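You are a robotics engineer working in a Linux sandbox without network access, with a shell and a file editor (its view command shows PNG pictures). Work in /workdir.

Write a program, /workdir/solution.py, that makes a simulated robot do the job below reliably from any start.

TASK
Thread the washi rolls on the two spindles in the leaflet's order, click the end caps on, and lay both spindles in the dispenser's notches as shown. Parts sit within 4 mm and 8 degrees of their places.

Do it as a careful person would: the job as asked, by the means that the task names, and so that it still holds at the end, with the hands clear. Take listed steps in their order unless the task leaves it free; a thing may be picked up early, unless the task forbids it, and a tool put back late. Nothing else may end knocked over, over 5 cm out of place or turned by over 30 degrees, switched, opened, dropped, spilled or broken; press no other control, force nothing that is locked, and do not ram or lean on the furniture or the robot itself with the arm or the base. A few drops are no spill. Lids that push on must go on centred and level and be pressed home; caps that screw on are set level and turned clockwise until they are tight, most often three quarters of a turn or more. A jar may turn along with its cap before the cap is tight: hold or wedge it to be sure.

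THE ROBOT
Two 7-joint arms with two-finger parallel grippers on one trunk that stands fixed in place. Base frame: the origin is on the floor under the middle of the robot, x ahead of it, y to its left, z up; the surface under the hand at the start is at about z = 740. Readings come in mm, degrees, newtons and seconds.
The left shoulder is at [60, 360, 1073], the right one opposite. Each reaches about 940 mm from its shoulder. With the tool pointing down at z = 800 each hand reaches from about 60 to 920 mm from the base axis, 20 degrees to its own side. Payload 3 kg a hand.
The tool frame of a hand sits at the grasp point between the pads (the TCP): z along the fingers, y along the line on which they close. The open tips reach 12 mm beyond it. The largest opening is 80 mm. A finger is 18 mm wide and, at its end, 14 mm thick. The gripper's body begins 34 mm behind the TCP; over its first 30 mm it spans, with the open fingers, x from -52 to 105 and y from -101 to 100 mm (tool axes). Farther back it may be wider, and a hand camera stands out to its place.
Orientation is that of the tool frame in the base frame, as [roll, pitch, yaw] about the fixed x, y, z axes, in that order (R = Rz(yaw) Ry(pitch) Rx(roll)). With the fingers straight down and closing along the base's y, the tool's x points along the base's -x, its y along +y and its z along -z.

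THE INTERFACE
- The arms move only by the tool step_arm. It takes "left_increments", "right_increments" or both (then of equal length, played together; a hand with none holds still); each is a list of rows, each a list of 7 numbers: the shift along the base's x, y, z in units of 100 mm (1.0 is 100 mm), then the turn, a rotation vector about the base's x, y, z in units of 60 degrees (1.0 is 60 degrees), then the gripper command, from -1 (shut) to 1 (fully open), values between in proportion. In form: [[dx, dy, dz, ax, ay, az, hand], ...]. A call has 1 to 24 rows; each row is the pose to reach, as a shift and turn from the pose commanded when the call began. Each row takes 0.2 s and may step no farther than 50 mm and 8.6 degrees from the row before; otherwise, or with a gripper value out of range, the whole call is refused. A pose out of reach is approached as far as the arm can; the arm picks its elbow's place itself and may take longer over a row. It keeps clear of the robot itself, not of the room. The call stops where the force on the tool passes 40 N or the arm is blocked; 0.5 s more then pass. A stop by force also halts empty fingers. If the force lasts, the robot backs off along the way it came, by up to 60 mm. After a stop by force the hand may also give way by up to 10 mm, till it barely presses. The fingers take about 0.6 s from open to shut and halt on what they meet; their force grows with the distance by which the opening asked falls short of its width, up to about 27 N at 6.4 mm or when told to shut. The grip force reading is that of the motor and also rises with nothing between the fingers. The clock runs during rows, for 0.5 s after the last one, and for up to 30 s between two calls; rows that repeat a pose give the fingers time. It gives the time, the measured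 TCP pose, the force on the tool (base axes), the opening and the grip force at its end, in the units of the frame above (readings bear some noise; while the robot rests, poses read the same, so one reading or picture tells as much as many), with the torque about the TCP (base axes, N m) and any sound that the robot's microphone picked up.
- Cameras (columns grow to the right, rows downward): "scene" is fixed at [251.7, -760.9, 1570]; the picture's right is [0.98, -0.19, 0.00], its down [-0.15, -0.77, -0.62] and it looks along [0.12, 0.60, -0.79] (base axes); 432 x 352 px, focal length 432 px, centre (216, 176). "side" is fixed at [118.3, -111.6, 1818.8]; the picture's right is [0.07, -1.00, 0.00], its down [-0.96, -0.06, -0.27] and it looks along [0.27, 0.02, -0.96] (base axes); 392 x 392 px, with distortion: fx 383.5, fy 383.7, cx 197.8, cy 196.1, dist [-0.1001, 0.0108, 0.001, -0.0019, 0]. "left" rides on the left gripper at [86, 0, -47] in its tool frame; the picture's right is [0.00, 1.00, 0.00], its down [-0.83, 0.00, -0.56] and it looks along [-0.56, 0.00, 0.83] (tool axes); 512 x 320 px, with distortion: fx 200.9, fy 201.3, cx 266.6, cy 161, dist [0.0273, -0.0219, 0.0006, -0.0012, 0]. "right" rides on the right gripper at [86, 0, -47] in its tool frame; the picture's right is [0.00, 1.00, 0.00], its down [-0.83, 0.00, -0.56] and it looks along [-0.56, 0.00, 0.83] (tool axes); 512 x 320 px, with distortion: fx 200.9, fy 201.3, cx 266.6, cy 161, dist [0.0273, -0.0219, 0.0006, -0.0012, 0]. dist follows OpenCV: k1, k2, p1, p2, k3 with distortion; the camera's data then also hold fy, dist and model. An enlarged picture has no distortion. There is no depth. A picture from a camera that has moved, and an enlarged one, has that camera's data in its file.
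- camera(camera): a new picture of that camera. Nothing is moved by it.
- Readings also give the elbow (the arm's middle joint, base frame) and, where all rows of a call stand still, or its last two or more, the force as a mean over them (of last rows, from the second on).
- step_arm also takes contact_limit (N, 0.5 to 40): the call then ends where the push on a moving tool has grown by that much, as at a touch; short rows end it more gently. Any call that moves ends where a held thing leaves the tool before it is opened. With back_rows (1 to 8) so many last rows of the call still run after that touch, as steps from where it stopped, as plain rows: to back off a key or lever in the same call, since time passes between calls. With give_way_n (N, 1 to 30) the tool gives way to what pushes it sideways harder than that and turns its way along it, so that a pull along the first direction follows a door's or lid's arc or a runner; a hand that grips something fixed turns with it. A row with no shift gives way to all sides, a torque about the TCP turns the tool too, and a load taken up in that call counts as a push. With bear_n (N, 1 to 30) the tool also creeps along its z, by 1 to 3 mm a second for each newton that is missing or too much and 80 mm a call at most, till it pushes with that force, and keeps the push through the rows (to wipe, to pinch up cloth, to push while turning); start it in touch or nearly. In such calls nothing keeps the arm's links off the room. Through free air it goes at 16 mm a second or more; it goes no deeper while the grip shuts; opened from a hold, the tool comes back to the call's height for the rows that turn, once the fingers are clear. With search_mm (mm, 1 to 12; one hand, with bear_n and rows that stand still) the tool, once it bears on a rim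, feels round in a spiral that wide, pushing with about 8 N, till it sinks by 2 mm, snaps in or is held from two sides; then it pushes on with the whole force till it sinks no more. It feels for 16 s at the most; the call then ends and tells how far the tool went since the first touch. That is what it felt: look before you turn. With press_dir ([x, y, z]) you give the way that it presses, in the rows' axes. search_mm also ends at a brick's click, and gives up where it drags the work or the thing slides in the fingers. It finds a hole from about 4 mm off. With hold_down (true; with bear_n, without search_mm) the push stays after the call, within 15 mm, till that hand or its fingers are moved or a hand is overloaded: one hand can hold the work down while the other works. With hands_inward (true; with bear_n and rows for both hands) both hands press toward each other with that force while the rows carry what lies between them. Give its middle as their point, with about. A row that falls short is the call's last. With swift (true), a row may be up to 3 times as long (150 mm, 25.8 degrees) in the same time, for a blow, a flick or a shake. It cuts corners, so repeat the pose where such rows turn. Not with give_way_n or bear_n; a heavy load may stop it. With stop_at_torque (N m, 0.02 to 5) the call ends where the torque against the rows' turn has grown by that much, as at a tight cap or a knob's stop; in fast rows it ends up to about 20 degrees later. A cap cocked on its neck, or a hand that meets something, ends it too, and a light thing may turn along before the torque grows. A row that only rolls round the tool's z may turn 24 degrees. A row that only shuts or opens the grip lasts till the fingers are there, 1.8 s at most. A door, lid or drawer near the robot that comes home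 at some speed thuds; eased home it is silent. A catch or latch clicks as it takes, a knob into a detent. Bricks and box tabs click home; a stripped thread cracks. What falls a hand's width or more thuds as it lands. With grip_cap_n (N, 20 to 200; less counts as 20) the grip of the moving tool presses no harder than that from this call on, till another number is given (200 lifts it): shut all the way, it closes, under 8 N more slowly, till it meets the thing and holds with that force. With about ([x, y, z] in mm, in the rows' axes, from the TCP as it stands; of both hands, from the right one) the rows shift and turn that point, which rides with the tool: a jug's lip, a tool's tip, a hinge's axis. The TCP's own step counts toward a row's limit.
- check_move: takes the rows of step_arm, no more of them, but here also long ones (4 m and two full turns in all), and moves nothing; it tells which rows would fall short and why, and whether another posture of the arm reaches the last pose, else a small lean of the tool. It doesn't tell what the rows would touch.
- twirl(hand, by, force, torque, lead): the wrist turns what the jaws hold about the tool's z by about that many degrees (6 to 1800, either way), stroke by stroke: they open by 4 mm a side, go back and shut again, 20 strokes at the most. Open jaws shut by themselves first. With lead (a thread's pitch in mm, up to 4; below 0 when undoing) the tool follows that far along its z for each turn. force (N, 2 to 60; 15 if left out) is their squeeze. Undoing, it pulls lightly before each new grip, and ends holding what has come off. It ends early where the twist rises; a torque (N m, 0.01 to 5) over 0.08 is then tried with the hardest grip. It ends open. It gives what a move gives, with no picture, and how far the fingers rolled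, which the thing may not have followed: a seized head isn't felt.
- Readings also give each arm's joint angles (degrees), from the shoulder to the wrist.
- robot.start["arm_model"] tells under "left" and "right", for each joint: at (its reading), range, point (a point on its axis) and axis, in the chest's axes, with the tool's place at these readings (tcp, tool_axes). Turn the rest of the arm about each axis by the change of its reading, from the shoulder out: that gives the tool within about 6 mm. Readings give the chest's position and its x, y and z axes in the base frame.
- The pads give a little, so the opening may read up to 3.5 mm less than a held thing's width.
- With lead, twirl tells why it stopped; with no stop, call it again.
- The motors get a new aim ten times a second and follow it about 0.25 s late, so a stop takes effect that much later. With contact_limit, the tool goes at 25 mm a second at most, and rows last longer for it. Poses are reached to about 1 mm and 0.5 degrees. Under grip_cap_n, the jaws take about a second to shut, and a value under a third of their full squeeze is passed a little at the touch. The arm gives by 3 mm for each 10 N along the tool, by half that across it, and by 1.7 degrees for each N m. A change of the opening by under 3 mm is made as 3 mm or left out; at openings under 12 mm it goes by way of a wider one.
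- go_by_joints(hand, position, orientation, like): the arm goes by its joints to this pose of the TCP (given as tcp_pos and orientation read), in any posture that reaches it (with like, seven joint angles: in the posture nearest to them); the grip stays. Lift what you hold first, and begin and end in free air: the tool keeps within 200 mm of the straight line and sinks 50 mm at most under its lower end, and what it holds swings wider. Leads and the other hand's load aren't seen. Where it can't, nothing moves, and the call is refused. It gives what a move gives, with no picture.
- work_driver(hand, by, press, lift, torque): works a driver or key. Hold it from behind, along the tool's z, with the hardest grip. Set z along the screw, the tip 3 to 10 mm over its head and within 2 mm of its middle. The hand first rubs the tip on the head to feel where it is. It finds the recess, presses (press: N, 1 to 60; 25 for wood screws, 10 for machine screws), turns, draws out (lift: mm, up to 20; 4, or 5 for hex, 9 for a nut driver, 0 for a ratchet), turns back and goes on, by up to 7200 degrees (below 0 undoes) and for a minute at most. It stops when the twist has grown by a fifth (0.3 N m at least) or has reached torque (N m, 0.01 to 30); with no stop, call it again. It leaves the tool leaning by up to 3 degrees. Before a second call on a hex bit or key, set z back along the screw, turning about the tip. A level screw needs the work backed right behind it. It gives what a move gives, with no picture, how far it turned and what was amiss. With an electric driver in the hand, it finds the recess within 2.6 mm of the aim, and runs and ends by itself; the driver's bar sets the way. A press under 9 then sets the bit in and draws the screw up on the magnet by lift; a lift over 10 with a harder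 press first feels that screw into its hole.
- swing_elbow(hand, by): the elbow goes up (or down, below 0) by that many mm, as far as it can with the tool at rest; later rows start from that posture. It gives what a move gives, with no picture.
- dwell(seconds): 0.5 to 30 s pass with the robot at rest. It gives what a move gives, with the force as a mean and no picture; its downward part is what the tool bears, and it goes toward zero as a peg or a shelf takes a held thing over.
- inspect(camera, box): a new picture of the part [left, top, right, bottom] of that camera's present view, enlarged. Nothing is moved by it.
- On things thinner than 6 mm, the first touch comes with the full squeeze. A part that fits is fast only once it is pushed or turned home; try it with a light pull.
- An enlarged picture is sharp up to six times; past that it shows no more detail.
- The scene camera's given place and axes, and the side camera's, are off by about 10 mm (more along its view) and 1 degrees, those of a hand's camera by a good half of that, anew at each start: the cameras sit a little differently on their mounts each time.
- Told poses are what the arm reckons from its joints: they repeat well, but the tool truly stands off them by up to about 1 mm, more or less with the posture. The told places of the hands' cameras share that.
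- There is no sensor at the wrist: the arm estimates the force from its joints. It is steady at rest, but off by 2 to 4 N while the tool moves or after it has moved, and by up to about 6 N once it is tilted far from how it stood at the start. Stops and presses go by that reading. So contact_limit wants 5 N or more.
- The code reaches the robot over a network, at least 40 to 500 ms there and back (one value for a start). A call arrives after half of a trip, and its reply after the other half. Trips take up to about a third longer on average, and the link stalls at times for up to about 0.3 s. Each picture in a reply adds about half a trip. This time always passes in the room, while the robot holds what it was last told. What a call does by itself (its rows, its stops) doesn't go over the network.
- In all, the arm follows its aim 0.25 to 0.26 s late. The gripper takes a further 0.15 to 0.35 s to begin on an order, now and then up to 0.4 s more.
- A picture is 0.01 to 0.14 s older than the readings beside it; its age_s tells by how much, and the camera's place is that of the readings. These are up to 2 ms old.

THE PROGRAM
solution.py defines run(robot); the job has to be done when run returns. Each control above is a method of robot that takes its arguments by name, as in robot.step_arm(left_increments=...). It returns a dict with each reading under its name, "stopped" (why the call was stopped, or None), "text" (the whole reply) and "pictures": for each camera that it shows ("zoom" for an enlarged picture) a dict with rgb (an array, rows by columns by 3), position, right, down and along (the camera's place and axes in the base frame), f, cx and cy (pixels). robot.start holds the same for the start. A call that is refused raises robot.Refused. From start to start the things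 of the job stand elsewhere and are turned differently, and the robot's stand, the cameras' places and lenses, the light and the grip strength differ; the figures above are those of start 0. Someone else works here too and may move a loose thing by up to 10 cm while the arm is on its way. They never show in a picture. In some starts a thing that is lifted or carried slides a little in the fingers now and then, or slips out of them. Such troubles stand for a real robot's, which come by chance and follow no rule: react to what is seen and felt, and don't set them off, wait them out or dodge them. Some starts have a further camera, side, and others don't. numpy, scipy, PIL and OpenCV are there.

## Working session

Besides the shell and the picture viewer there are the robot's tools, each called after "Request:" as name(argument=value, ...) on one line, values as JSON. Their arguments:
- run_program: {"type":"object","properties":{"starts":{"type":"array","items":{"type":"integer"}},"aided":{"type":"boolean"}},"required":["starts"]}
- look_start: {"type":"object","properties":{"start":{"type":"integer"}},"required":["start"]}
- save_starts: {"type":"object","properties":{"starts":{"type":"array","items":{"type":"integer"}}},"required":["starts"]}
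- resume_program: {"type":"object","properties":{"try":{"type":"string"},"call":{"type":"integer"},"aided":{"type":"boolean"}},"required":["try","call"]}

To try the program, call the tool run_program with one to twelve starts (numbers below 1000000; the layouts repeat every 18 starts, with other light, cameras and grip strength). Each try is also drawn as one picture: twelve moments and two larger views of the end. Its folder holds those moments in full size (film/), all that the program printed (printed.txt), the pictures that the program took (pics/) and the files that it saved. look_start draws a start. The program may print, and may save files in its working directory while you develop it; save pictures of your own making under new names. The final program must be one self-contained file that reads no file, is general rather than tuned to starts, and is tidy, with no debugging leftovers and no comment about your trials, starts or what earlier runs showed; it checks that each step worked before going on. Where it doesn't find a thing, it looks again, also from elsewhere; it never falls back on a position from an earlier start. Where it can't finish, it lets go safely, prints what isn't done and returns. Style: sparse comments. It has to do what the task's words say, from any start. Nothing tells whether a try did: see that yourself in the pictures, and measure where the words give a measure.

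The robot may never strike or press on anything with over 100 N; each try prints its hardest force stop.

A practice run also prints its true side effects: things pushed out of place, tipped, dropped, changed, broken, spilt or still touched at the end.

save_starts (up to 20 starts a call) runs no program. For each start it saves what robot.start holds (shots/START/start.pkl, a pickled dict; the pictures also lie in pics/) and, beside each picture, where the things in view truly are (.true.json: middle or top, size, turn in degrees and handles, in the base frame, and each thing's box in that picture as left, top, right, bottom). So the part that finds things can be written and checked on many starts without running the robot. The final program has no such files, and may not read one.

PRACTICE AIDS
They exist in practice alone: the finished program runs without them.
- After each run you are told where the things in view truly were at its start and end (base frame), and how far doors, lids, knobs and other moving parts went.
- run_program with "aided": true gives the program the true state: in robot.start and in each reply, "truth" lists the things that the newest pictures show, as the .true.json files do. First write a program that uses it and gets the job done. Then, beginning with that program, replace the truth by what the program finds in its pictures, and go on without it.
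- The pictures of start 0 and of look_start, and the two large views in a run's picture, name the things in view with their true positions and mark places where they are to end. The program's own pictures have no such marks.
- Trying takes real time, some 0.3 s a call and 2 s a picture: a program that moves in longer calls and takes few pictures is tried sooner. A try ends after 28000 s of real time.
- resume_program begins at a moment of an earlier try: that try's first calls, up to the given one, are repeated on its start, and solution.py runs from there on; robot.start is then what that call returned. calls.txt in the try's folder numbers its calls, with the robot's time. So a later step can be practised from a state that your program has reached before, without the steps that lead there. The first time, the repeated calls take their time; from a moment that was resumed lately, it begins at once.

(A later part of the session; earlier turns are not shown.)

```bash
cd /workdir/dev; cat ../build.sh; cat p5_arm.py p6_find.py
```

```text
#!/bin/bash
# usage: build.sh [extra files...]
cd /workdir/dev
cat p[0-9]_*.py "$@" > ../solution.py
python3 -m py_compile ../solution.py

# ---------------------------------------------------------------- arms

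class Trouble(Exception):
    """A step didn't go as meant."""


def tool_down(side, pitch=0.0):
    """Fingers down, the camera toward the azimuth side; pitch raises the camera."""
    return rot_z(side) @ turn([0, 1, 0], -pitch) @ np.diag([1.0, -1.0, -1.0])


class Kinematics:
    """Tells the elbow-up posture of an arm for a tool pose."""

    def __init__(self, model, chest):
        self.at, self.range = np.array(model["at"]), np.array(model["range"])
        self.points, self.axes = chest(model["point"]), np.array(model["axis"]) @ chest.R.T
        self.axes /= norm(self.axes, axis=1, keepdims=True)
        self.tool = chest * Pose(model["tcp"], Rotation.from_matrix(np.array(model["tool_axes"]).T).as_matrix())
        self.shoulder = self.points[0]
        self.signs = np.sign(self.axes[[0, 6], 2])

    def forward(self, joints):
        turns = Rotation.from_rotvec(self.axes * (joints - self.at)[:, None], degrees=True).as_matrix()
        R, p, points, axes = np.eye(3), np.zeros(3), [], []
        for point, axis, T in zip(self.points, self.axes, turns):
            points.append(R @ point + p)
            axes.append(R @ axis)
            p, R = points[-1] - R @ T @ point, R @ T
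        return Pose(p, R) * self.tool, np.array(points), np.array(axes)

    def posture(self, pose, easy=True):
        """Joint angles, or None where the pose is out of (easy) reach."""
        out = azimuth(pose.p - 210 * pose.axis - self.shoulder)
        joints = np.array([self.signs[0] * out, 5, 0, 120, 0, 55, self.signs[1] * (azimuth(-pose.R[:, 0]) - out)])
        free = [0, 1, 3, 4, 5, 6]
        for _ in range(25):
            tool, points, axes = self.forward(joints)
            error = np.r_[pose.p - tool.p, 300 * Rotation.from_matrix(pose.R @ tool.R.T).as_rotvec()]
            if norm(error) < 1:
                joints[6] = self.range[6].mean() + wrap(joints[6] - self.range[6].mean())
                margin = np.array([10, 10, 0, 5, 30, 10, 14])
                inside = (joints > self.range[:, 0] + margin) & (joints < self.range[:, 1] - margin)
                return joints if not easy or (inside.all() and joints[3] > 42 and joints[5] > 9) else None
            J = np.c_[np.cross(axes, tool.p - points), 300 * axes][free].T
            step = np.degrees(np.linalg.solve(J.T @ J + 150 * np.eye(6), J.T @ error))
            joints[free] += step * min(1, 25 / abs(step).max())
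        return None

    def strain(self, pose, room):
        """0 in a comfortable posture, more toward the joints' limits; inf out of reach or with the elbow near the wall."""
        joints = self.posture(pose)
        if joints is None or room.to_wall(self.forward(joints)[1][3:4]) < 110 + max(0, -joints[1]):
            return np.inf
        beyond = [(70 - joints[3]) / 5, (joints[3] - 152) / 2, (abs(joints[4]) - 50) / 8, (22 - joints[5]) / 3, (abs(joints[6]) - 120) / 8]
        return np.clip(beyond, 0, None).sum() + abs(joints[6]) / 200


class Hand:
    def __init__(self, rig, name):
        self.rig, self.name = rig, name
        start = rig.robot.start
        chest = Pose(start["chest position"], np.array(start["chest axes"]).T)
        self.arm = Kinematics(start["arm_model"][name], chest)
        self.side = np.sign(self.arm.shoulder[1])
        self.lens = View(start["pictures"][name])
        self.lens.told = self.pose.inv() * self.lens.told
        self.mount = self.lens.mount
        self.opening, self.aim, self.trust = 80.0, self.pose, 1
        self.part, self.seat, self.span, self.parked = None, None, 0, False

    def reading(self, key):
        return np.array(self.rig.reply[f"{self.name}_{key}"], float)

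    @property
    def pose(self):
        return Pose(self.reading("tcp_pos"), Rotation.from_euler("xyz", self.reading("orientation"), degrees=True).as_matrix())

    @property
    def width(self):
        return float(self.reading("grip_width"))

    @property
    def load(self):
        """Where the held part is."""
        return self.pose * self.seat

    def body(self):
        """Points over the hand and what it holds, in the tool frame."""
        skin = gripper_skin(2 * round(max(self.width, self.opening) / 2))
        return np.vstack([skin, self.seat(self.part.shape.skin)]) if self.part else skin

    def placing(self, target):
        """The tool pose nearest to the present one that has the held part at the target."""
        R = swing(self.load.axis, target.axis) @ self.pose.R
        return Pose(target.p - R @ self.seat.p, R)

    def play(self, poses, **options):
        """One call of rows. The pose last commanded is kept, and drawn toward the readings in free air."""
        rows = [[*(q.p - self.aim.p) / 100, *Rotation.from_matrix(q.R @ self.aim.R.T).as_rotvec(degrees=True) / 60,
                 self.opening / 40 - 1] for q in poses]
        rows = [[float(v) for v in row] for row in rows]
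        stopped = self.rig.call("step_arm", **{f"{self.name}_increments": rows}, **options)["stopped"]
        lag, self.parked = poses[-1].offset(self.pose), False
        if stopped or "bear_n" in options or norm(lag[:3]) > 2.5 or norm(lag[3:]) > 1.5:
            self.aim, self.trust = self.pose, 1
        elif norm(self.aim.offset(poses[-1])) > 2:
            self.trust = min(self.trust + 1, 4)
            self.aim = poses[-1].nudged(lag / self.trust)
        else:
            self.aim = poses[-1]
        if self.part and self.width < 6:
            name, self.part.last, self.part = self.part.name, self.load.p, None
            raise Trouble(f"the {name} left the fingers")
        return stopped

    def follow(self, waypoints, pace=45.0, **options):
        """Straight from pose to pose, at most pace mm a row. Gives the reason of a stop."""
        waypoints = list(waypoints)
        while waypoints:
            last, rows = self.aim, []
            while waypoints and len(rows) < 24 and norm(self.aim.offset(last)[3:]) < 165:
                step = last.offset(waypoints[0])
                n = max(1, int(np.ceil(max(norm(step[:3]) / pace, norm(step[3:]) / 8.3) - 1e-6)))
                last = last.nudged(step / n)
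                rows.append(last)
                if n == 1:
                    waypoints.pop(0)
            stopped = self.play(rows, **options)
            if stopped or ("bear_n" not in options and norm(last.p - self.pose.p) > 12):
                return stopped or "fell short"
        return None

    def move(self, pose, pace=45.0, **options):
        return self.follow([pose], pace, **options)

    def feel(self, pose, force=9.0, pace=8.0):
        """A slow move that ends at a touch."""
        return self.move(pose, pace, contact_limit=force)

    def grip(self, opening):
        self.opening = float(np.clip(opening, 0, 80))
        return self.play([self.aim] * 2)

    def rise(self, height):
        if self.aim.p[2] < height - 1 and (stopped := self.move(Pose([*self.aim.p[:2], height], self.aim.R), 25)):
            raise Trouble(f"the {self.name} hand stopped while rising: {stopped}")

    def route(self, goal):
        """Poses round the shoulder to the goal, turning the way that the wrist allows."""
        start, joints, posture = self.aim, self.reading("joint angles"), self.arm.posture(goal, easy=False)
        if posture is None:
            raise Trouble(f"the {self.name} hand can't reach {goal.p.round()}")
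        a, b = start.p - self.arm.shoulder, goal.p - self.arm.shoulder
        sweep, radii = wrap(azimuth(b) - azimuth(a)), (norm(a[:2]), norm(b[:2]))
        leans = [start.R.T @ UP, goal.R.T @ UP]
        flats = [q.R @ swing(lean, -UP).T for q, lean in zip((start, goal), leans)]
        spin = wrap(azimuth(flats[1][:, 0]) - azimuth(flats[0][:, 0]))
        spin += 360 * round((self.arm.signs[1] * (posture[6] - joints[6]) + sweep - spin) / 360)
        length = max(norm(b - a), np.radians(abs(sweep)) * max(radii))
        n = int(np.ceil(max(1, length / 40, np.hypot(spin, angle(*leans)) / 8)))
        path = []
        for t in np.arange(n + 1) / n:
            p = self.arm.shoulder + heading(azimuth(a) + t * sweep) * (radii[0] + t * (radii[1] - radii[0]))
            p[2] = start.p[2] + t * (goal.p[2] - start.p[2])
            path.append(Pose(p, rot_z(t * spin) @ flats[0] @ swing(unit((1 - t) * leans[0] + t * leans[1]), -UP)))
        return path

    def straighten(self):
        """Takes out the sideways lean that the elbow gathers over many moves."""
        if abs(self.reading("joint angles")[2]) > 10 and (like := self.arm.posture(self.pose)) is not None:
            position, orientation = (self.reading(key).tolist() for key in ("tcp_pos", "orientation"))
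            with contextlib.suppress(self.rig.robot.Refused):
                self.rig.call("go_by_joints", hand=self.name, position=position, orientation=orientation, like=like.tolist())
            self.aim, self.trust = self.pose, 1

    def viewpoints(self, point, distance, sides, pitches, floor):
        """Poses from which the camera sees the point at that distance, the fingers above floor."""
        eye = self.lens.camera
        for pitch in pitches:
            for side in sides:
                R = tool_down(side, pitch)
                ray = R @ eye.R @ unit([0, -0.08, 1])
                p = point - distance * ray - R @ eye.p
                yield Pose(p + ray * min(0, (floor - p[2]) / ray[2]), R)

    def inward(self, point):
        return azimuth(self.arm.shoulder - point)

    def blockers(self):
        return self.pose(finger_corners(self.width))

    def picture(self):
        return View(self.rig.call("camera", camera=self.name)["pictures"][self.name], self.mount, self.blockers())

    def zoom(self, points, margin):
        """An enlarged picture of these points with a margin (mm) round them, or None if they're out of view."""
        local = self.pose.inv()(np.atleast_2d(points))
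        local = local[self.lens.camera.inv()(local)[:, 2] > 15]
        uv = self.lens.project(local)
        if not self.lens.holds(uv).any():
            return None
        pad = np.array([[margin * self.lens.scale(q)] for q in local])
        pad = pad * (1 + (((uv - self.lens.centre) / self.lens.f) ** 2)) ** 0.5
        size = np.array([self.lens.width, self.lens.height])
        low, high = np.clip((uv - pad).min(0), 0, size), np.clip((uv + pad).max(0), 0, size)
        half = size * min(0.49, max(1 / 12, *((high - low) / size / 2)))
        middle = np.clip((low + high) / 2, half, size - half)
        box = [int(round(v)) for v in (*(middle - half), *(middle + half))]
        return View(self.rig.call("inspect", camera=self.name, box=box)["pictures"]["zoom"], self.mount, self.blockers())


class Rig:
    def __init__(self, robot):
        self.robot, self.reply, self.sounds = robot, robot.start, ""
        self.hands = [Hand(self, "left"), Hand(self, "right")]

    def call(self, control, **arguments):
        reply = getattr(self.robot, control)(**arguments)
        if "time_s" in reply:
            self.reply = reply
        self.sounds += str(reply.get("heard", ""))
        return reply


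# ---------------------------------------------------------------- finding things

MAT_HALF, MAT_THICK, TABLE = np.array([155.0, 420.0]), 9.0, 740.0
MAT_CORNERS = [(x * MAT_HALF[0], y * MAT_HALF[1], 0) for x, y in ((-1, -1), (-1, 1), (1, 1), (1, -1))]
MAT = Blocks([((*-MAT_HALF, -MAT_THICK), (*MAT_HALF, 0))], list(zip(MAT_CORNERS, np.roll(MAT_CORNERS, 1, 0))), 15)


class Plan:
    """A level grid of points round a pose, on which pictures are laid out as seen from above."""

    def __init__(self, frame, half, cell):
        self.frame, self.cell = frame, cell
        x, y = (np.arange(-h, h + 1e-6, cell) for h in half)
        self.local = np.stack(np.broadcast_arrays(x[:, None], y[None], 0.0), -1)
        self.points = frame(self.local)

    def lay(self, view, height, image=None):
        uv = view.project(self.points + height * UP)
        return view.sample(uv, image), view.sample(uv, view.free) > 0.99

    def kernel(self, radius):
        n = int(np.ceil(radius / self.cell))
        return np.meshgrid(*[np.arange(-n, n + 1) * self.cell] * 2, indexing="ij")

    def peaks(self, score, apart, least):
        size = 2 * int(apart / self.cell) + 1
        top = (score >= cv2.dilate(score, np.ones((size, size), np.uint8))) & (score > least)
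        return sorted(((float(score[i, j]), self.points[i, j], (i, j)) for i, j in zip(*np.nonzero(top))), key=lambda t: -t[0])


def blur(image, kernel):
    return cv2.filter2D(image.astype(np.float32), -1, (kernel / kernel.sum()).astype(np.float32), borderType=cv2.BORDER_CONSTANT)


def warmth(rgb):
    return (rgb[..., 0] - rgb[..., 2]) / (rgb[..., 0] + rgb[..., 2] + 20)


def find_rectangle(plan, field, half, yaws, border):
    """The place and yaw where the field is highest inside a rectangle and lowest round it, and how clearly (0 to 1)."""
    x, y = plan.kernel(norm(half) + border)
    best = (-9, None)
    for yaw in yaws:
        out = (abs(np.stack([x, y], -1) @ rot_z(yaw)[:2, :2]) - half).max(-1)
        score = blur(field, out < -border) + blur(field, (out > -border) & (out < 0)) - 2 * blur(field, (out > 0) & (out < border))
        i = np.unravel_index(score.argmax(), score.shape)
        best = max(best, (score[i] / 4, Pose(plan.points[i], plan.frame.R @ rot_z(yaw))), key=lambda t: t[0])
    return best[1], float(best[0])


def find_mat(views):
    """The blue-grey board on the wooden table."""
    plan = Plan(Pose([600, 0, TABLE + MAT_THICK]), (450, 800), 6.0)
    cool, seen = 0, 0
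    for view in views:
        warm, ok = plan.lay(view, 0, warmth(view.smooth))
        if ok.sum() > 500:
            wood = np.percentile(warm[ok], 80)
            cool, seen = cool + ok * np.clip((wood - warm - 0.17) / 0.12, -1, 1), seen + ok
    return find_rectangle(plan, cool / np.maximum(seen, 1), MAT_HALF, np.arange(-15, 15.1, 1.5), 40)


def wood_hull(plan, views, height):
    """1 where every view shows wood at that height, -1 where one doesn't, 0 where too few reach."""
    hull, seen = 1, 0
    on_mat = (abs(plan.local[..., :2]) < MAT_HALF).all(-1)
    for view in views:
        warm, ok = plan.lay(view, height, warmth(view.smooth))
        if (ok & on_mat).sum() > 300:
            wood = np.clip((warm - np.percentile(warm[ok & on_mat], 30) - 0.14) / 0.08, -1, 1)
            hull, seen = np.minimum(hull, np.where(ok, wood, 1)), seen + ok
    return np.where(seen + 0 * on_mat >= 2, hull, np.minimum(hull, 0))


def find_dispenser(views, mat):
    """Poses that the dispenser may have."""
    plan = Plan(mat, MAT_HALF + 60, 3.0)
    hull = wood_hull(plan, views, 6) * (abs(plan.local[..., :2]) < MAT_HALF - 6).all(-1)
    pose, _ = find_rectangle(plan, hull, DISPENSER.boxes[0, 1, :2], np.arange(0, 180, 4), 15)
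    poses = [pose * Pose(R=rot_z(yaw)) * Pose([x, y, 0]) for yaw in (0, 180) for x, y in [(0, 0)]]
    return poses + [pose * Pose(R=rot_z(yaw)) * Pose([x, y, 0]) for yaw in (90, 270) for x in (-17, 17) for y in (-17, 17)]


def find_spindles(views, mat):
    """Poses that a bare, upright spindle may have."""
    plan, score = Plan(mat, MAT_HALF + 130, 2.0), 0
    for radius, height in ((20, 17), (14, 91), (5, 116)):
        fields, seen = zip(*(edge_field(plan, view, height) for view in views))
        score = score + circle_score(plan, sum(fields) / (sum(seen) + 0.7), radius) / 3
    wood = (wood_hull(plan, views, 30) > 0) & (wood_hull(plan, views, 70) > 0)
    return [Pose(p) for _, p, _ in plan.peaks((score * wood).astype(np.float32), 20, 0.1)[:6]]


def edge_field(plan, view, height):
    """Twice the direction of the picture's edges at that height as a complex number, and where the picture reaches."""
    image, seen = plan.lay(view, height)
    image = np.sqrt(image + 8)
    slope = sum(k * cv2.Sobel(image, cv2.CV_32F, *d, scale=1 / 8 / plan.cell) for k, d in ((1, (0, 1)), (1j, (1, 0))))
    seen = cv2.erode(seen.astype(np.uint8), np.ones((3, 3), np.uint8))
    return seen * (slope ** 2).sum(2) / ((abs(slope) ** 2).sum(2) + 0.09), seen


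def circle_score(plan, field, radius):
    x, y = plan.kernel(radius + 4)
    ring = np.exp(-0.5 * ((np.hypot(x, y) - radius) / 0.9) ** 2)
    kernel = ring * np.exp(2j * np.arctan2(y, x)) / ring.sum()
    return sum(cv2.filter2D(part(field).astype(np.float32), -1, part(kernel).astype(np.float32)) for part in (np.real, np.imag))


def find_discs(view, mat):
    """Where rolls, caps or sockets seem to lie, the clearest first."""
    plan = Plan(mat, MAT_HALF + 130, 1.5)
    ring = functools.partial(circle_score, plan, edge_field(plan, view, 13)[0])
    return [(score, p) for score, p, _ in plan.peaks(np.maximum(ring(22) + ring(15.7), ring(19.5) + ring(5.4)) / 2, 20, 0.36)]


def calibrate(mount, views, roll):
    """Corrects a camera's mount so that all its views of one roll agree. Gives the roll and the misfit (mm)."""
    face, level, error = UP * ROLL.length, TABLE + MAT_THICK + ROLL.length, np.inf
    for reaches in ((12, 8, 5, 3, 1.5, 0.8), (4, 2, 1, 0.8), (1.5, 0.8)):
        sights = []
        for view in views:
            near = [roll.moved(p - roll.p) for _, p in find_discs(view, roll) if norm(p - roll.p) < 25] if reaches[0] > 5 else []
            pose, score = fit([view], ROLL, (near + [roll])[0], (10, 10, 10, 4, 4, 1), reaches)
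            if score > 0.45:
                sights.append((view, view.camera.inv()(pose(face)), pose.axis))
        if len(sights) < 5:
            return roll, np.inf

        def errors(x):
            gaps = []
            for view, sight, _ in sights:
                gap = sight - (view.told * Pose().nudged(x[:6])).inv()(x[6:])
                gaps.append(gap - 0.85 * unit(sight) * (gap @ unit(sight)))
            return np.r_[np.concatenate(gaps), x[:3] / 60, x[3:6] / 6, np.tanh((x[8] - level) / 3)]

        best = least_squares(errors, np.r_[np.zeros(6), roll(face)])
        mount[0] = Pose().nudged(best.x[:6])
        axis = unit(np.mean([s[2] for s in sights], 0))
        roll, error = along(best.x[6:] - ROLL.length * axis, axis), abs(best.fun[:-7]).max()
    return roll, error


def face_colour(view, pose, radius, height, others=()):
    """The middling colour along a circle on a part's upper face."""
    points = pose(circle(radius, height, 60))
    uv = view.project(points)
    uv = uv[view.holds(uv) & ~view.hidden(points, others)]
    return np.median(view.sample(uv, view.rgb), 0) if len(uv) > 4 else np.ones(3)


def tape_misfits(view, pose, others=()):
    """How far a roll's colour, beside its white core, is from each of the kit's."""
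    def tone(share):
        shade = np.log(np.asarray(share) + 0.08)
        return shade - 0.6 * shade.mean()

    tape, core = (face_colour(view, pose, radius, ROLL.length, others) for radius in (19.3, 15.75))
    return {name: norm(tone(tape / (core + 1)) - tone(share)) for name, share in TAPES.items()}
```

```bash
cd /workdir/dev; cat p7_room.py
```

```text
# ---------------------------------------------------------------- the room

class Part:
    """A thing of the job. Its pose is None while it is held, or has to be looked for."""

    def __init__(self, name, shape):
        self.name, self.shape = name, shape
        self.pose, self.last, self.count, self.home = None, None, 0, None

    def lose(self):
        self.last, self.pose = self.last if self.pose is None else self.pose.p, None

    @property
    def flat(self):
        return self.shape.length < 20


class Room:
    CEILING, LEAFLET_FOOT, LEAFLET_SLOPE, WALL = 134.0, 35.0, 1.37, 590.0

    def __init__(self, mat):
        self.mat = mat
        self.rolls = {colour: Part(f"{colour} roll", ROLL) for colour in TAPES}
        self.caps, self.sockets, self.spindles = (
            [Part(name, shape) for _ in ORDER] for name, shape in (("cap", CAP), ("socket", SOCKET), ("spindle", SPINDLE)))
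        self.dispenser = Part("dispenser", DISPENSER)
        self.parts = [*self.rolls.values(), *self.caps, *self.sockets, *self.spindles, self.dispenser]

    def missing(self, parts=None):
        return [part for part in self.parts if part.pose is None and (parts is None or part in parts)]

    def others(self, *parts):
        return [(other.shape, other.pose) for other in self.parts if other.pose and other not in parts]

    def slabs(self, *parts):
        return [slab for shape, pose in self.others(*parts) for slab in shape.slabs(pose)]

    def ground(self, points):
        return self.mat.p[2] - MAT_THICK * (abs(self.mat.inv()(points)[..., :2]) > MAT_HALF + 3).any(-1)

    def over_leaflet(self, points):
        x, _, z = self.mat.inv()(points).T
        return (z + MAT_THICK - np.minimum((x - MAT_HALF[0] - self.LEAFLET_FOOT) * self.LEAFLET_SLOPE, 275)).min()

    def to_wall(self, points):
        return self.WALL - self.mat.inv()(points)[:, 1].max()

    def clearance(self, points, slabs):
        return min(gap(points, slabs), 0.6 * self.over_leaflet(points), self.to_wall(points))

    def raised(self, pose, body):
        """The pose, or one above it from which the body clears all that stands on the table."""
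        points = pose(body)
        return pose.moved(UP * max(0, self.mat.p[2] + self.CEILING - points[:, 2].min(), 25 - self.over_leaflet(points)))

    def berth(self, side):
        """Where the hand of that side (1 left, -1 right) waits."""
        return Pose([560, self.mat.p[1] + 440 * side - 25, 1060], tool_down(180))

    def rests(self, point):
        """How a flat part may lie near a point: on the board, on the table, or tilted over the board's edge."""
        local = self.mat.inv()(point)
        out = abs(local[:2]) - MAT_HALF
        poses = [Pose([*point[:2], self.mat.p[2] - drop]) for drop, may in ((0, out.max() < 12), (MAT_THICK, out.max() > 10)) if may]
        for i in (0, 1):
            if -14 < out[i] < 32:
                way = self.mat.R[:, i] * np.sign(local[i])
                poses.append(along([*(point - 6 * way)[:2], self.mat.p[2] - 2], UP + 0.42 * way))
        return poses


# ---------------------------------------------------------------- planning

def grip_at(height, tilt):
    """The tool's pose in a round part's frame, with the middle of the pads on its axis."""
    R = tool_down(0, tilt)
    return Pose(UP * height - 3 * R[:, 2], R)


def spins(pose, seat):
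    """The tool poses, fingers more or less down, that have a round part at that pose when it sits so in the fingers."""
    turns = np.arange(0, 360, 10)
    if not pose.upright:
        level = azimuth(pose.R.T @ np.cross(UP, pose.axis)) - azimuth(seat.R[1])
        turns = [level, level + 180]
    tools = (pose * Pose(R=rot_z(t)) * seat.inv() for t in turns)
    return [tool for tool in tools if tool.axis[2] < -0.55]


def flipped(shape, pose):
    return pose * Pose(UP * shape.length, np.diag([1.0, -1.0, -1.0]))


class Planner:
    """Chooses the hand, the grip and the turn of the wrist for taking a part and putting it somewhere."""
    TILTS = (0, 10, -10, 20, -20, 30, -30, 45, -45)

    def __init__(self, room, hands):
        self.room, self.hands = room, hands

    def grips(self, part):
        """Height along the part, tilt against it, width there and the cost of that grip."""
        if part.count:
            return ([(54.5, side * (90 + tilt), 44, abs(tilt) / 8) for tilt in self.TILTS[:7] for side in (1, -1)]
                    + [(84.5, tilt, 44, abs(tilt + 45) / 8) for tilt in (-45, -37, -53)])
        height, width = (part.shape.length / 2, 2 * part.shape.radius) if part.flat else (83, 28)
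        return [(height, tilt, width, abs(tilt) / 8) for tilt in self.TILTS]

    def cost(self, hand, tool, opening, work, slabs):
        """How awkward it is to come straight down to this tool pose; work and slabs are what it deals with and all else."""
        room, skin = self.room, gripper_skin(opening)
        points = tool(skin)
        if (points[:, 2] - room.ground(points)).min() < 1 or gap(points, work) < 2 or (free := room.clearance(points, slabs)) < 3:
            return np.inf
        strain = hand.arm.strain(tool, room)
        if strain < np.inf:
            strain = max(strain, hand.arm.strain(room.raised(tool.moved(50 * UP), skin), room))
        eye, sight = (tool * hand.lens.camera).p + 25 * UP, tool([[0, 0, 0], [15, 0, 0]])
        blind = gap(np.linspace(sight, [eye] * 2, 12).reshape(-1, 3), slabs) == 0
        across = max(0, -hand.side * room.mat.inv()(tool.p)[1] - 130) / 25
        return strain + max(0, 12 - free) + 10 * abs(tool.R[2, 1]) + 8 * blind + across

    def best(self, hand, tools, opening, work, slabs):
        tools = sorted(tools, key=lambda tool: abs(wrap(azimuth(tool.R[:, 0]) - hand.inward(tool.p))))
        best = (np.inf, None)
        for tool in tools:
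            wrist = tool.p - 210 * tool.axis
            if 120 < norm((wrist - hand.arm.shoulder)[:2]) < 850 and norm((wrist - self.room.berth(-hand.side).p)[:2]) > 270:
                best = min(best, (self.cost(hand, tool, opening, work, slabs), tool), key=lambda t: t[0])
            if best[0] < 0.8:
                break
        return best

    def clear_of_ground(self, tool, opening):
        tips = tool(gripper_skin(opening)[gripper_skin(opening)[:, 2] > 11])
        return tool.moved(UP * np.clip((self.room.ground(tips) + 2 - tips[:, 2]).max(), 0, 11))

    def put(self, hand, part, seat, width, target, base=None):
        """The best tool pose for having the part at the target."""
        work = part.shape.slabs(target) + (base.shape.slabs(base.pose) if base else [])
        return self.best(hand, spins(target, seat), width + 10, work, self.room.slabs(part, base))

    def move(self, part, pose, target, base=None, hands=None):
        """Cost, hand, tool pose at the part, the part's pose in that grip, and its width."""
        best = (np.inf,)
        slabs = self.room.slabs(part)
        poses = [pose, flipped(part.shape, pose)] if part.flat and not pose.upright else [pose]
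        for hand in sorted(hands or self.hands, key=lambda h: max(norm(q.p - h.arm.shoulder) for q in (pose, target))):
            for (height, tilt, width, cost), held in itertools.product(self.grips(part), poses):
                seat, opening = grip_at(height, tilt).inv(), width + 14
                if cost + 1.5 < best[0] and spins(target, seat):
                    tools = [self.clear_of_ground(tool, opening) for tool in spins(held, seat)]
                    taking, tool = self.best(hand, tools, opening, part.shape.slabs(held), slabs)
                    if cost + taking < best[0]:
                        putting, _ = self.put(hand, part, tool.inv() * held, width, target, base)
                        best = min(best, (cost + taking + putting, hand, tool, held, width), key=lambda t: t[0])
        return best

    def press(self, spindle):
        """The hand and tool pose with the fingertips 6 mm over a spindle's cap, either side of its pin."""
        best, over = (np.inf,), spindle.pose * Pose(UP * (SHOULDER + CAP.length + 7))
        for tilt, hand in itertools.product(self.TILTS[:5], self.hands):
            R = tool_down(0, tilt)
            tips = Pose(-R @ [-9 * np.sign(tilt), 0, 12], R)
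            cost, tool = self.best(hand, spins(over, tips.inv()), 16, [], self.room.slabs(spindle))
            best = min(best, (cost + abs(tilt) / 3 - 2 * (not hand.parked), hand, tool), key=lambda t: t[0])
            if best[0] < 2:
                break
        return best

    def spots(self, part, near):
        """Free places on the board for a part, the nearest first: flat parts lie flat, a spindle on its side."""
        room, slabs, spots = self.room, self.room.slabs(part), []
        for x, y in itertools.product((0, -45, 45, -90, 90), np.arange(-330, 331, 55)):
            p = room.mat([x, y, 0])
            if part.flat:
                poses = [Pose(p)]
            else:
                poses = [along(p + UP * part.shape.radius - BALANCE * heading(a), heading(a)) for a in np.arange(0, 360, 30)]
            for pose in poses:
                if (free := gap(pose(part.shape.skin), slabs)) > 30:
                    spots.append((norm((p - near)[:2]) / 100 + max(0, 70 - free) / 10 + abs(x) / 45 + 2 * abs(pose.axis[1]), pose))
        return [pose for _, pose in sorted(spots, key=lambda t: t[0])]
```

```bash
cd /workdir/dev; cat p8_job.py
```

```text
# ---------------------------------------------------------------- looking round

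class Scout:
    """Moves the hands through the free air over the table, and finds the parts with their cameras."""
    LOOKOUTS = (((0, 200, 0), (-40, 330, 0), (70, 90, 0), (-70, 40, 0)),
                ((90, 320, -45), (-130, 220, 45), (120, 170, 50), (20, 40, -55), (-60, 420, 20), (-190, 90, 0)))

    def __init__(self, robot):
        self.rig = Rig(robot)
        self.hands = self.rig.hands
        mat, score = find_mat([View(robot.start["pictures"][name]) for name in ("scene", "left", "right")])
        self.room, self.sure = Room(mat), score > 0.25

    def cross(self, hand, goal):
        body = hand.body()
        hand.rise(self.room.raised(hand.aim, body).p[2])
        path = [self.room.raised(pose, body) for pose in hand.route(self.room.raised(goal, body))]
        if stopped := hand.follow(path[1:]):
            raise Trouble(f"the {hand.name} hand stopped on its way: {stopped}")

    def park(self, hand):
        if not hand.parked:
            self.cross(hand, self.room.berth(hand.side))
            hand.straighten()
            hand.parked = True

    def fly(self, hand, goal):
        """To a pose, or as near above it as is clear of everything, with the other hand out of the way."""
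        self.park(self.hands[hand is self.hands[0]])
        self.cross(hand, goal)

    def visit(self, hand, point, distance, sides, pitches=(30, 20, 10, 0, -10)):
        """Takes the camera to where it sees the point, if it can get there."""
        for pose in hand.viewpoints(point, distance, sides, pitches, self.room.mat.p[2] + 150):
            if self.room.clearance(pose(hand.body()), []) > 20 and hand.arm.strain(pose, self.room) < 8:
                self.fly(hand, pose)
                return True
        return False

    def lookouts(self, hands):
        return [(hand, self.room.mat([x, y * hand.side, 0]), 180 + lean * hand.side)
                for places in self.LOOKOUTS for hand in hands for x, y, lean in places]

    def find_board(self):
        views = []
        for hand, y in itertools.product(self.hands, (300, 100)):
            self.cross(hand, Pose([560, y * hand.side, 1100], tool_down(180, 20)))
            views.append(hand.picture())
            self.cross(hand, Pose([560, 330 * hand.side, 1100], tool_down(180)))
        self.room.mat, score = find_mat(views + [View(self.rig.call("camera", camera="scene")["pictures"]["scene"])])
        if score < 0.2:
            raise Trouble("the board wasn't found")

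    def calibrate(self, hand):
        """Finds how the camera sits on the hand, by looking at one roll from many sides."""
        mat = self.room.mat
        for _, point, side in self.lookouts([hand]):
            if not self.visit(hand, point, 330, [side]):
                continue
            discs = [p for score, p in find_discs(hand.picture(), mat) if score > 0.5]
            for p in sorted(discs, key=lambda p: norm(p - point) + 300 * (abs(mat.inv()(p)[:2]) > MAT_HALF - 25).any())[:5]:
                views = [hand.zoom(p, 45)]
                roll, score = fit(views, ROLL, Pose(p), (10, 10, 10, 4, 4, 1), (8, 5, 3, 1.5, 0.8)) if views[0] else (None, 0)
                if score > 0.55:
                    inward = hand.inward(p)
                    for turned, pitch, distance in ((95, 30, 200), (95, -10, 300), (40, 10, 200), (-40, -10, 200), (-95, 30, 300), (-95, 0, 200)):
                        pitches = sorted((30, 20, 10, 0, -10), key=lambda other: abs(other - pitch))
                        if self.visit(hand, p, distance, [inward + turned, inward + 0.6 * turned], pitches):
                            views.append(hand.zoom(p + 8 * UP, 45))
                    roll, error = calibrate(hand.mount, [view for view in views if view], roll)
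                    if error < 0.8:
                        return roll
                    break
        raise Trouble(f"the {hand.name} camera couldn't be calibrated")

    def review(self, hand, *spared):
        """Takes a wide picture and forgets the place of whatever is no longer there."""
        view, room = hand.picture(), self.room
        load = [(hand.part.shape, hand.load)] if hand.part else []
        for part in room.parts:
            if part.pose and part.name != "socket" and part not in spared:
                if absent(view, part.shape, part.pose, room.others(part) + load):
                    part.lose()
        return view

    def identify(self, hand, point):
        """Zooms in on something round and notes which part it is."""
        room, reaches = self.room, (8, 5, 3, 1.5, 0.8)
        view, others = hand.zoom(point + 8 * UP, 42), room.others()
        if not view:
            return
        pose, score = best_fit([view], ROLL, room.rests(point), reaches, others)
        if score > 0.5:
            misfits = tape_misfits(view, pose, others)
            kind = [room.rolls[min(misfits, key=misfits.get)]]
        else:
            blue = face_colour(view, Pose(point), 12, 11)[2] / np.median(view.rgb[..., 2])
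            kind = room.caps if blue > 1.15 else room.sockets if blue < 0.75 else []
            pose, score = best_fit([view], kind[0].shape, room.rests(point), reaches, others) if kind else (None, 0)
        kind = [part for part in kind if part in room.parts and (part.pose is None or part.name != "socket")]
        if kind and score > 0.5:
            min(kind, key=lambda part: norm(part.pose.p - point) if part.pose else 0).pose = pose

    def find_wood(self, views):
        room, reaches = self.room, (12, 8, 5, 3, 1.5)

        def settle(part, poses, reaches):
            near = sorted(views, key=lambda view: -view.scale(poses[0].p) * view.holds(view.project(poses[0].p), 20))[:4]
            pose, score = best_fit(near, part.shape, poses, reaches, room.others(), enough=0.6)
            if score > 0.45:
                part.pose = pose

        if room.dispenser.pose is None:
            settle(room.dispenser, find_dispenser(views, room.mat), reaches)
        if room.missing(room.spindles):
            for pose in find_spindles(views, room.mat):
                lost = [part for part in room.missing(room.spindles) if not part.count]
                if lost and gap(pose([UP * 30]), room.slabs()) > 10:
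                    settle(lost[0], [pose], reaches[2:])

    def search(self):
        """Looks from place after place until every part's pose is known."""
        room, views = self.room, []
        lookouts = self.lookouts(self.hands)
        if lasts := [part.last for part in room.missing() if part.last is not None]:
            lookouts.sort(key=lambda t: norm((t[1] - lasts[0])[:2]) + 0.2 * norm(t[0].arm.shoulder - lasts[0]))
        for hand, point, side in lookouts:
            if not room.missing():
                break
            if not self.visit(hand, point, 330, [side]):
                continue
            views.append(self.review(hand))
            for _, p in find_discs(views[-1], room.mat):
                known = gap(p[None] + 5 * UP, room.slabs()) < 5 or views[-1].hidden(p[None] + 13 * UP, room.others())[0]
                if not known and room.mat.inv()(p)[0] < MAT_HALF[0] + 70:
                    self.identify(hand, p)
            if len(views) >= 3:
                self.find_wood(views)
        if room.missing():
            raise Trouble("not found: " + ", ".join(part.name for part in room.missing()))
        return views

    def survey(self):
        if not self.sure:
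            self.find_board()
        room = self.room
        room.mat.p[2] = np.mean([self.calibrate(hand).p[2] for hand in self.hands[::-1]])
        views = []
        for hand, point, side in self.lookouts(self.hands[:1])[:2]:
            if self.visit(hand, point, 330, [side]):
                views.append(hand.picture())
        room.mat = fit(views, MAT, room.mat, (20, 20, 0.01, 0.01, 0.01, 2), (30, 20, 10, 5, 2))[0]
        room.mat = fit(self.search(), MAT, room.mat, (5, 5, 0.01, 0.01, 0.01, 1), (10, 5, 2))[0]

    def measure(self, hand, part):
        """Takes a part's pose anew from close by."""
        others = self.room.others(part) + ([(hand.part.shape, hand.load)] if hand.part else [])
        view = hand.zoom(part.pose(part.shape.skin), 10)
        starts = [part.pose] + [part.pose.moved(7 * heading(a)) for a in (0, 90, 180, 270)]
        pose, score = best_fit([view], part.shape, starts, (4, 2, 1, 0.8), others, enough=0.5) if view else (None, 0)
        if score < 0.35:
            part.lose()
            raise Trouble(f"the {part.name} isn't where it was")
        part.pose = pose
        return view

    def measure_load(self, hand):
        """Takes the pose of the held part in the fingers anew."""
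        load, R = hand.load, hand.pose.R
        view = hand.zoom(load(hand.part.shape.skin), 12)
        grasp = Pose(hand.pose.p)
        starts = [grasp.nudged(np.r_[R @ [x, 0, z], tilt * R[:, 1]]) * grasp.inv() * load
                  for tilt in (0, 15, -15) for x, z in ((0, 0), (0, 6), (6, 0), (-6, 0), (0, -6))]
        pose, score = best_fit([view], hand.part.shape, starts, (4, 2, 1, 0.8), self.room.others(), (4, 4, 4, 7, 7, 7), 0.55)
        if score < 0.35:
            raise Trouble(f"the {hand.part.name} can't be made out in the fingers")
        hand.seat = hand.pose.inv() * pose


# ---------------------------------------------------------------- the job

class Job(Scout):
    def __init__(self, robot):
        super().__init__(robot)
        self.planner = Planner(self.room, self.hands)

    def lower(self, hand, pose):
        if stopped := hand.feel(pose):
            raise Trouble(f"the {hand.name} hand met something on its way down: {stopped}")

    def take(self, part, plan):
        _, hand, tool, held, width = plan
        part.pose, seat, hand.opening = held, tool.inv() * held, width + 14.0
        self.fly(hand, tool.moved(40 * UP))
        self.review(hand, part)
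        if self.room.missing():
            raise Trouble("something has been moved")
        for height in (22, 0):
            view = self.measure(hand, part)
            tool = self.planner.clear_of_ground(part.pose * seat.inv(), width + 14)
            if self.room.clearance(tool(hand.body()), self.room.slabs(part)) < 1:
                raise Trouble(f"there is no room at the {part.name}")
            if part.shape is ROLL and part.pose.upright:
                misfits = tape_misfits(view, part.pose, self.room.others(part))
                if self.room.rolls[min(misfits, key=misfits.get)] is not part:
                    part.lose()
                    raise Trouble(f"this isn't the {part.name}")
            self.lower(hand, tool.moved(height * UP))
        hand.grip(0)
        pose = part.pose
        part.lose()
        if not width - 5 < hand.width < width + 3:
            raise Trouble(f"the fingers missed the {part.name}")
        hand.part, hand.seat, hand.span = part, hand.pose.inv() * pose, width
        hand.move(hand.aim.moved(20 * UP), 10)

    def release(self, hand):
        part, pose = hand.part, hand.load
        hand.part, part.pose = None, pose
        hand.grip(hand.span + 10)
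        hand.move(hand.aim.moved(20 * UP), 10)
        hand.rise(self.room.raised(hand.aim, hand.body()).p[2])

    def set_down(self, hand, spot):
        part = hand.part
        tool = self.planner.put(hand, part, hand.seat, hand.span, spot)[1]
        if tool is None:
            raise Trouble(f"the {part.name} can't be set down there")
        self.fly(hand, tool)
        self.measure_load(hand)
        self.lower(hand, hand.placing(spot.moved(12 * UP)))
        hand.feel(hand.placing(spot.moved(-3 * UP)), 6, 3)
        self.release(hand)

    def shift(self, part, target, base, worth):
        """Puts a part on a free spot from which it is easier to bring to the target than worth tells."""
        best = (worth, None, None)
        for tried, spot in enumerate(self.planner.spots(part, (part.pose.p + target.p) / 2)[:60]):
            if (plan := self.planner.move(part, part.pose, spot))[0] < best[0]:
                best = min(best, (plan[0] + self.planner.move(part, spot, target, base)[0], plan, spot), key=lambda t: t[0])
            if best[1] and best[0] < 6 + tried:
                break
        if best[1]:
            self.take(part, best[1])
            self.set_down(best[1][1], best[2])

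    def fetch(self, part, target, base):
        """Picks a part up in a grip that suits the target, by way of a stop on the board if there is no good one."""
        plan = self.planner.move(part, part.pose, target, base)
        if plan[0] > 25:
            self.shift(part, target, base, min(plan[0] - 8, 80))
            plan = self.planner.move(part, part.pose, target, base)
        if plan[0] == np.inf:
            raise Trouble(f"the {part.name} is out of reach")
        self.take(part, plan)
        return plan[1]

    def insert(self, part, base, place, entry, slack):
        """Brings a part to a place in the base's frame, straight down from entry (mm) above it, and lets go."""
        hand = self.fetch(part, base.pose * place, base)
        tool = self.planner.put(hand, part, hand.seat, hand.span, base.pose * place, base)[1]
        if tool is None:
            raise Trouble(f"the {part.name} is badly held")
        self.fly(hand, tool.moved((entry + 12) * UP))
        for _ in range(4):
            for _ in range(2):
                self.measure_load(hand)
                self.measure(hand, base)
                self.lower(hand, hand.placing((base.pose * place).moved(entry * UP)))
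            target = base.pose * place
            hand.feel(hand.placing(target.moved(-1.5 * UP)), 7, 4)
            self.measure_load(hand)
            if hand.load.p[2] - target.p[2] < slack:
                self.release(hand)
                return hand
            hand.move(hand.placing(target.moved(entry * UP)), 8)
        raise Trouble(f"the {part.name} didn't go in")

    def confirm(self, hand, shape, pose, others, slack):
        """Where a part is seen near a pose, from here or from elsewhere; None if it isn't."""
        middle = pose(shape.middle)
        for turned in (None, 70, -70):
            if turned is None or self.visit(hand, middle, 190, [hand.inward(middle) + turned * k for k in (1, 0.5)], (0, 10, -10, 20)):
                if view := hand.zoom(pose(shape.skin), 14):
                    seen, score = fit([view], shape, pose, (2, 2, 2, 2, 2, 2), (3, 2, 1, 0.8), others)
                    if score > 0.4 and norm(seen(shape.middle) - middle) < slack:
                        return seen
        return None

    def clear_sockets(self):
        """Moves aside what couldn't be gripped once the spindles stand in the sockets."""
        room, standins = self.room, [Part("stand-in", loaded(5)) for _ in ORDER]
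        for standin, socket in zip(standins, room.sockets):
            standin.pose = socket.pose
        for part in [*room.rolls.values(), *room.caps]:
            if min(norm(part.pose.p - socket.pose.p) for socket in room.sockets) < 130:
                room.parts += standins
                cost = self.planner.move(part, part.pose, part.pose)[0]
                del room.parts[-len(standins):]
                if cost > 24:
                    self.shift(part, part.pose, None, 80)

    def stand(self, spindle):
        socket = spindle.home
        if spindle.pose.upright and norm(spindle.pose.p - socket.pose.p) < 4:
            return
        hand = self.insert(spindle, socket, Pose(), 15, 3)
        spindle.pose = self.confirm(hand, spindle.shape, socket.pose, self.room.others(spindle), 3)
        if spindle.pose is None:
            raise Trouble("the spindle doesn't stand in its socket")

    def add(self, spindle, part):
        self.room.parts.remove(part)
        spindle.count += 1
        spindle.shape = loaded(spindle.count)

    def thread(self, spindle, roll):
        self.stand(spindle)
        rest = FLANGE_TOP + ROLL.length * spindle.count
        height = max(77, rest + 3)
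        hand = self.insert(roll, spindle, Pose(UP * height), 121 - height, 4)
        roll.lose()
        if not self.confirm(hand, ROLL, spindle.pose * Pose(UP * rest), self.room.others(), 3.5):
            raise Trouble(f"the {roll.name} isn't seen on its spindle")
        self.add(spindle, roll)

    def cap(self, spindle):
        room = self.room
        if spindle.count < 6:
            self.stand(spindle)
            cap = min((cap for cap in room.caps if cap in room.parts), key=lambda cap: norm(cap.pose.p - spindle.pose.p))
            self.rig.sounds = ""
            hand = self.insert(cap, spindle, Pose(UP * SHOULDER), 26, 5)
            cap.lose()
            if not self.confirm(hand, CAP, spindle.pose * Pose(UP * SHOULDER), [(loaded(5), spindle.pose)], 5):
                raise Trouble("the cap isn't seen on its spindle")
            self.add(spindle, cap)
        for force in (26, 34, 38):
            if "snap" in self.rig.sounds:
                return
            _, hand, tool = self.planner.press(spindle)
            hand.opening, grip = 16.0, spindle.pose.inv() * tool
            self.fly(hand, tool)
            self.measure(hand, spindle)
            self.lower(hand, spindle.pose * grip)
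            hand.feel((spindle.pose * grip).moved(-24 * UP), force, 2)
            hand.move(spindle.pose * grip, 8)
        if "snap" not in self.rig.sounds:
            raise Trouble("the cap didn't click")

    def lay(self, spindle, notch):
        dispenser, place = self.room.dispenser, along(np.array(notch) - [BALANCE, 0, 0], [1, 0, 0])
        hand = self.insert(spindle, dispenser, place, 37, 3)
        self.measure(hand, dispenser)
        if not (seen := self.confirm(hand, spindle.shape, dispenser.pose * place, self.room.others(spindle), 3.5)):
            spindle.lose()
            raise Trouble("the spindle isn't seen in its notches")
        spindle.pose = seen

    def let_go(self):
        """Empties both hands and lifts them clear."""
        for hand in self.hands:
            if hand.part:
                part = hand.part
                for spot in self.planner.spots(part, hand.pose.p)[:40]:
                    if hand.part and self.planner.put(hand, part, hand.seat, hand.span, spot)[0] < 25:
                        self.set_down(hand, spot)
            if not hand.parked:
                hand.grip(max(hand.opening, hand.width + 10))
                hand.rise(self.room.raised(hand.aim, hand.body()).p[2])

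    def attempt(self, step, *arguments):
        for tries_left in range(5, -1, -1):
            try:
                if tries_left < 5:
                    self.let_go()
                self.search()
                return step(*arguments)
            except Trouble as trouble:
                print(trouble)
                if not tries_left:
                    raise

    def steps(self):
        room = self.room
        middle = np.mean([room.rolls[colour].pose.p for colour in ORDER[0]], 0)
        sockets = sorted(room.sockets, key=lambda socket: norm(socket.pose.p - middle))
        spindles = sorted(room.spindles, key=lambda spindle: (spindle.pose.p - sockets[0].pose.p) @ (sockets[1].pose.p - sockets[0].pose.p))
        steps = [("clearing the sockets", self.clear_sockets)]
        for spindle, socket in zip(spindles, sockets):
            spindle.home = socket
            steps.append(("standing a spindle in its socket", self.stand, spindle))
        for spindle, colours in zip(spindles, ORDER):
            steps += [(f"threading the {colour} roll", self.thread, spindle, room.rolls[colour]) for colour in colours]
            steps.append((f"the cap after the {colours[-1]} roll", self.cap, spindle))
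        for spindle, notch, row in zip(spindles, NOTCHES, ("front", "back")):
            steps.append((f"laying the {row} spindle", self.lay, spindle, notch))
        return steps


def run(robot):
    job, steps = Job(robot), [("the whole job",)]
    try:
        job.survey()
        steps = job.steps()
        while steps:
            job.attempt(*steps[0][1:])
            steps.pop(0)
    except (Trouble, robot.Refused) as trouble:
        print(f"Stopped: {trouble}. Not done: {'; '.join(step[0] for step in steps)}.")
    try:
        job.let_go()
        for hand in job.hands:
            job.park(hand)
    except (Trouble, robot.Refused) as trouble:
        print(f"The hands couldn't be parked: {trouble}")
```

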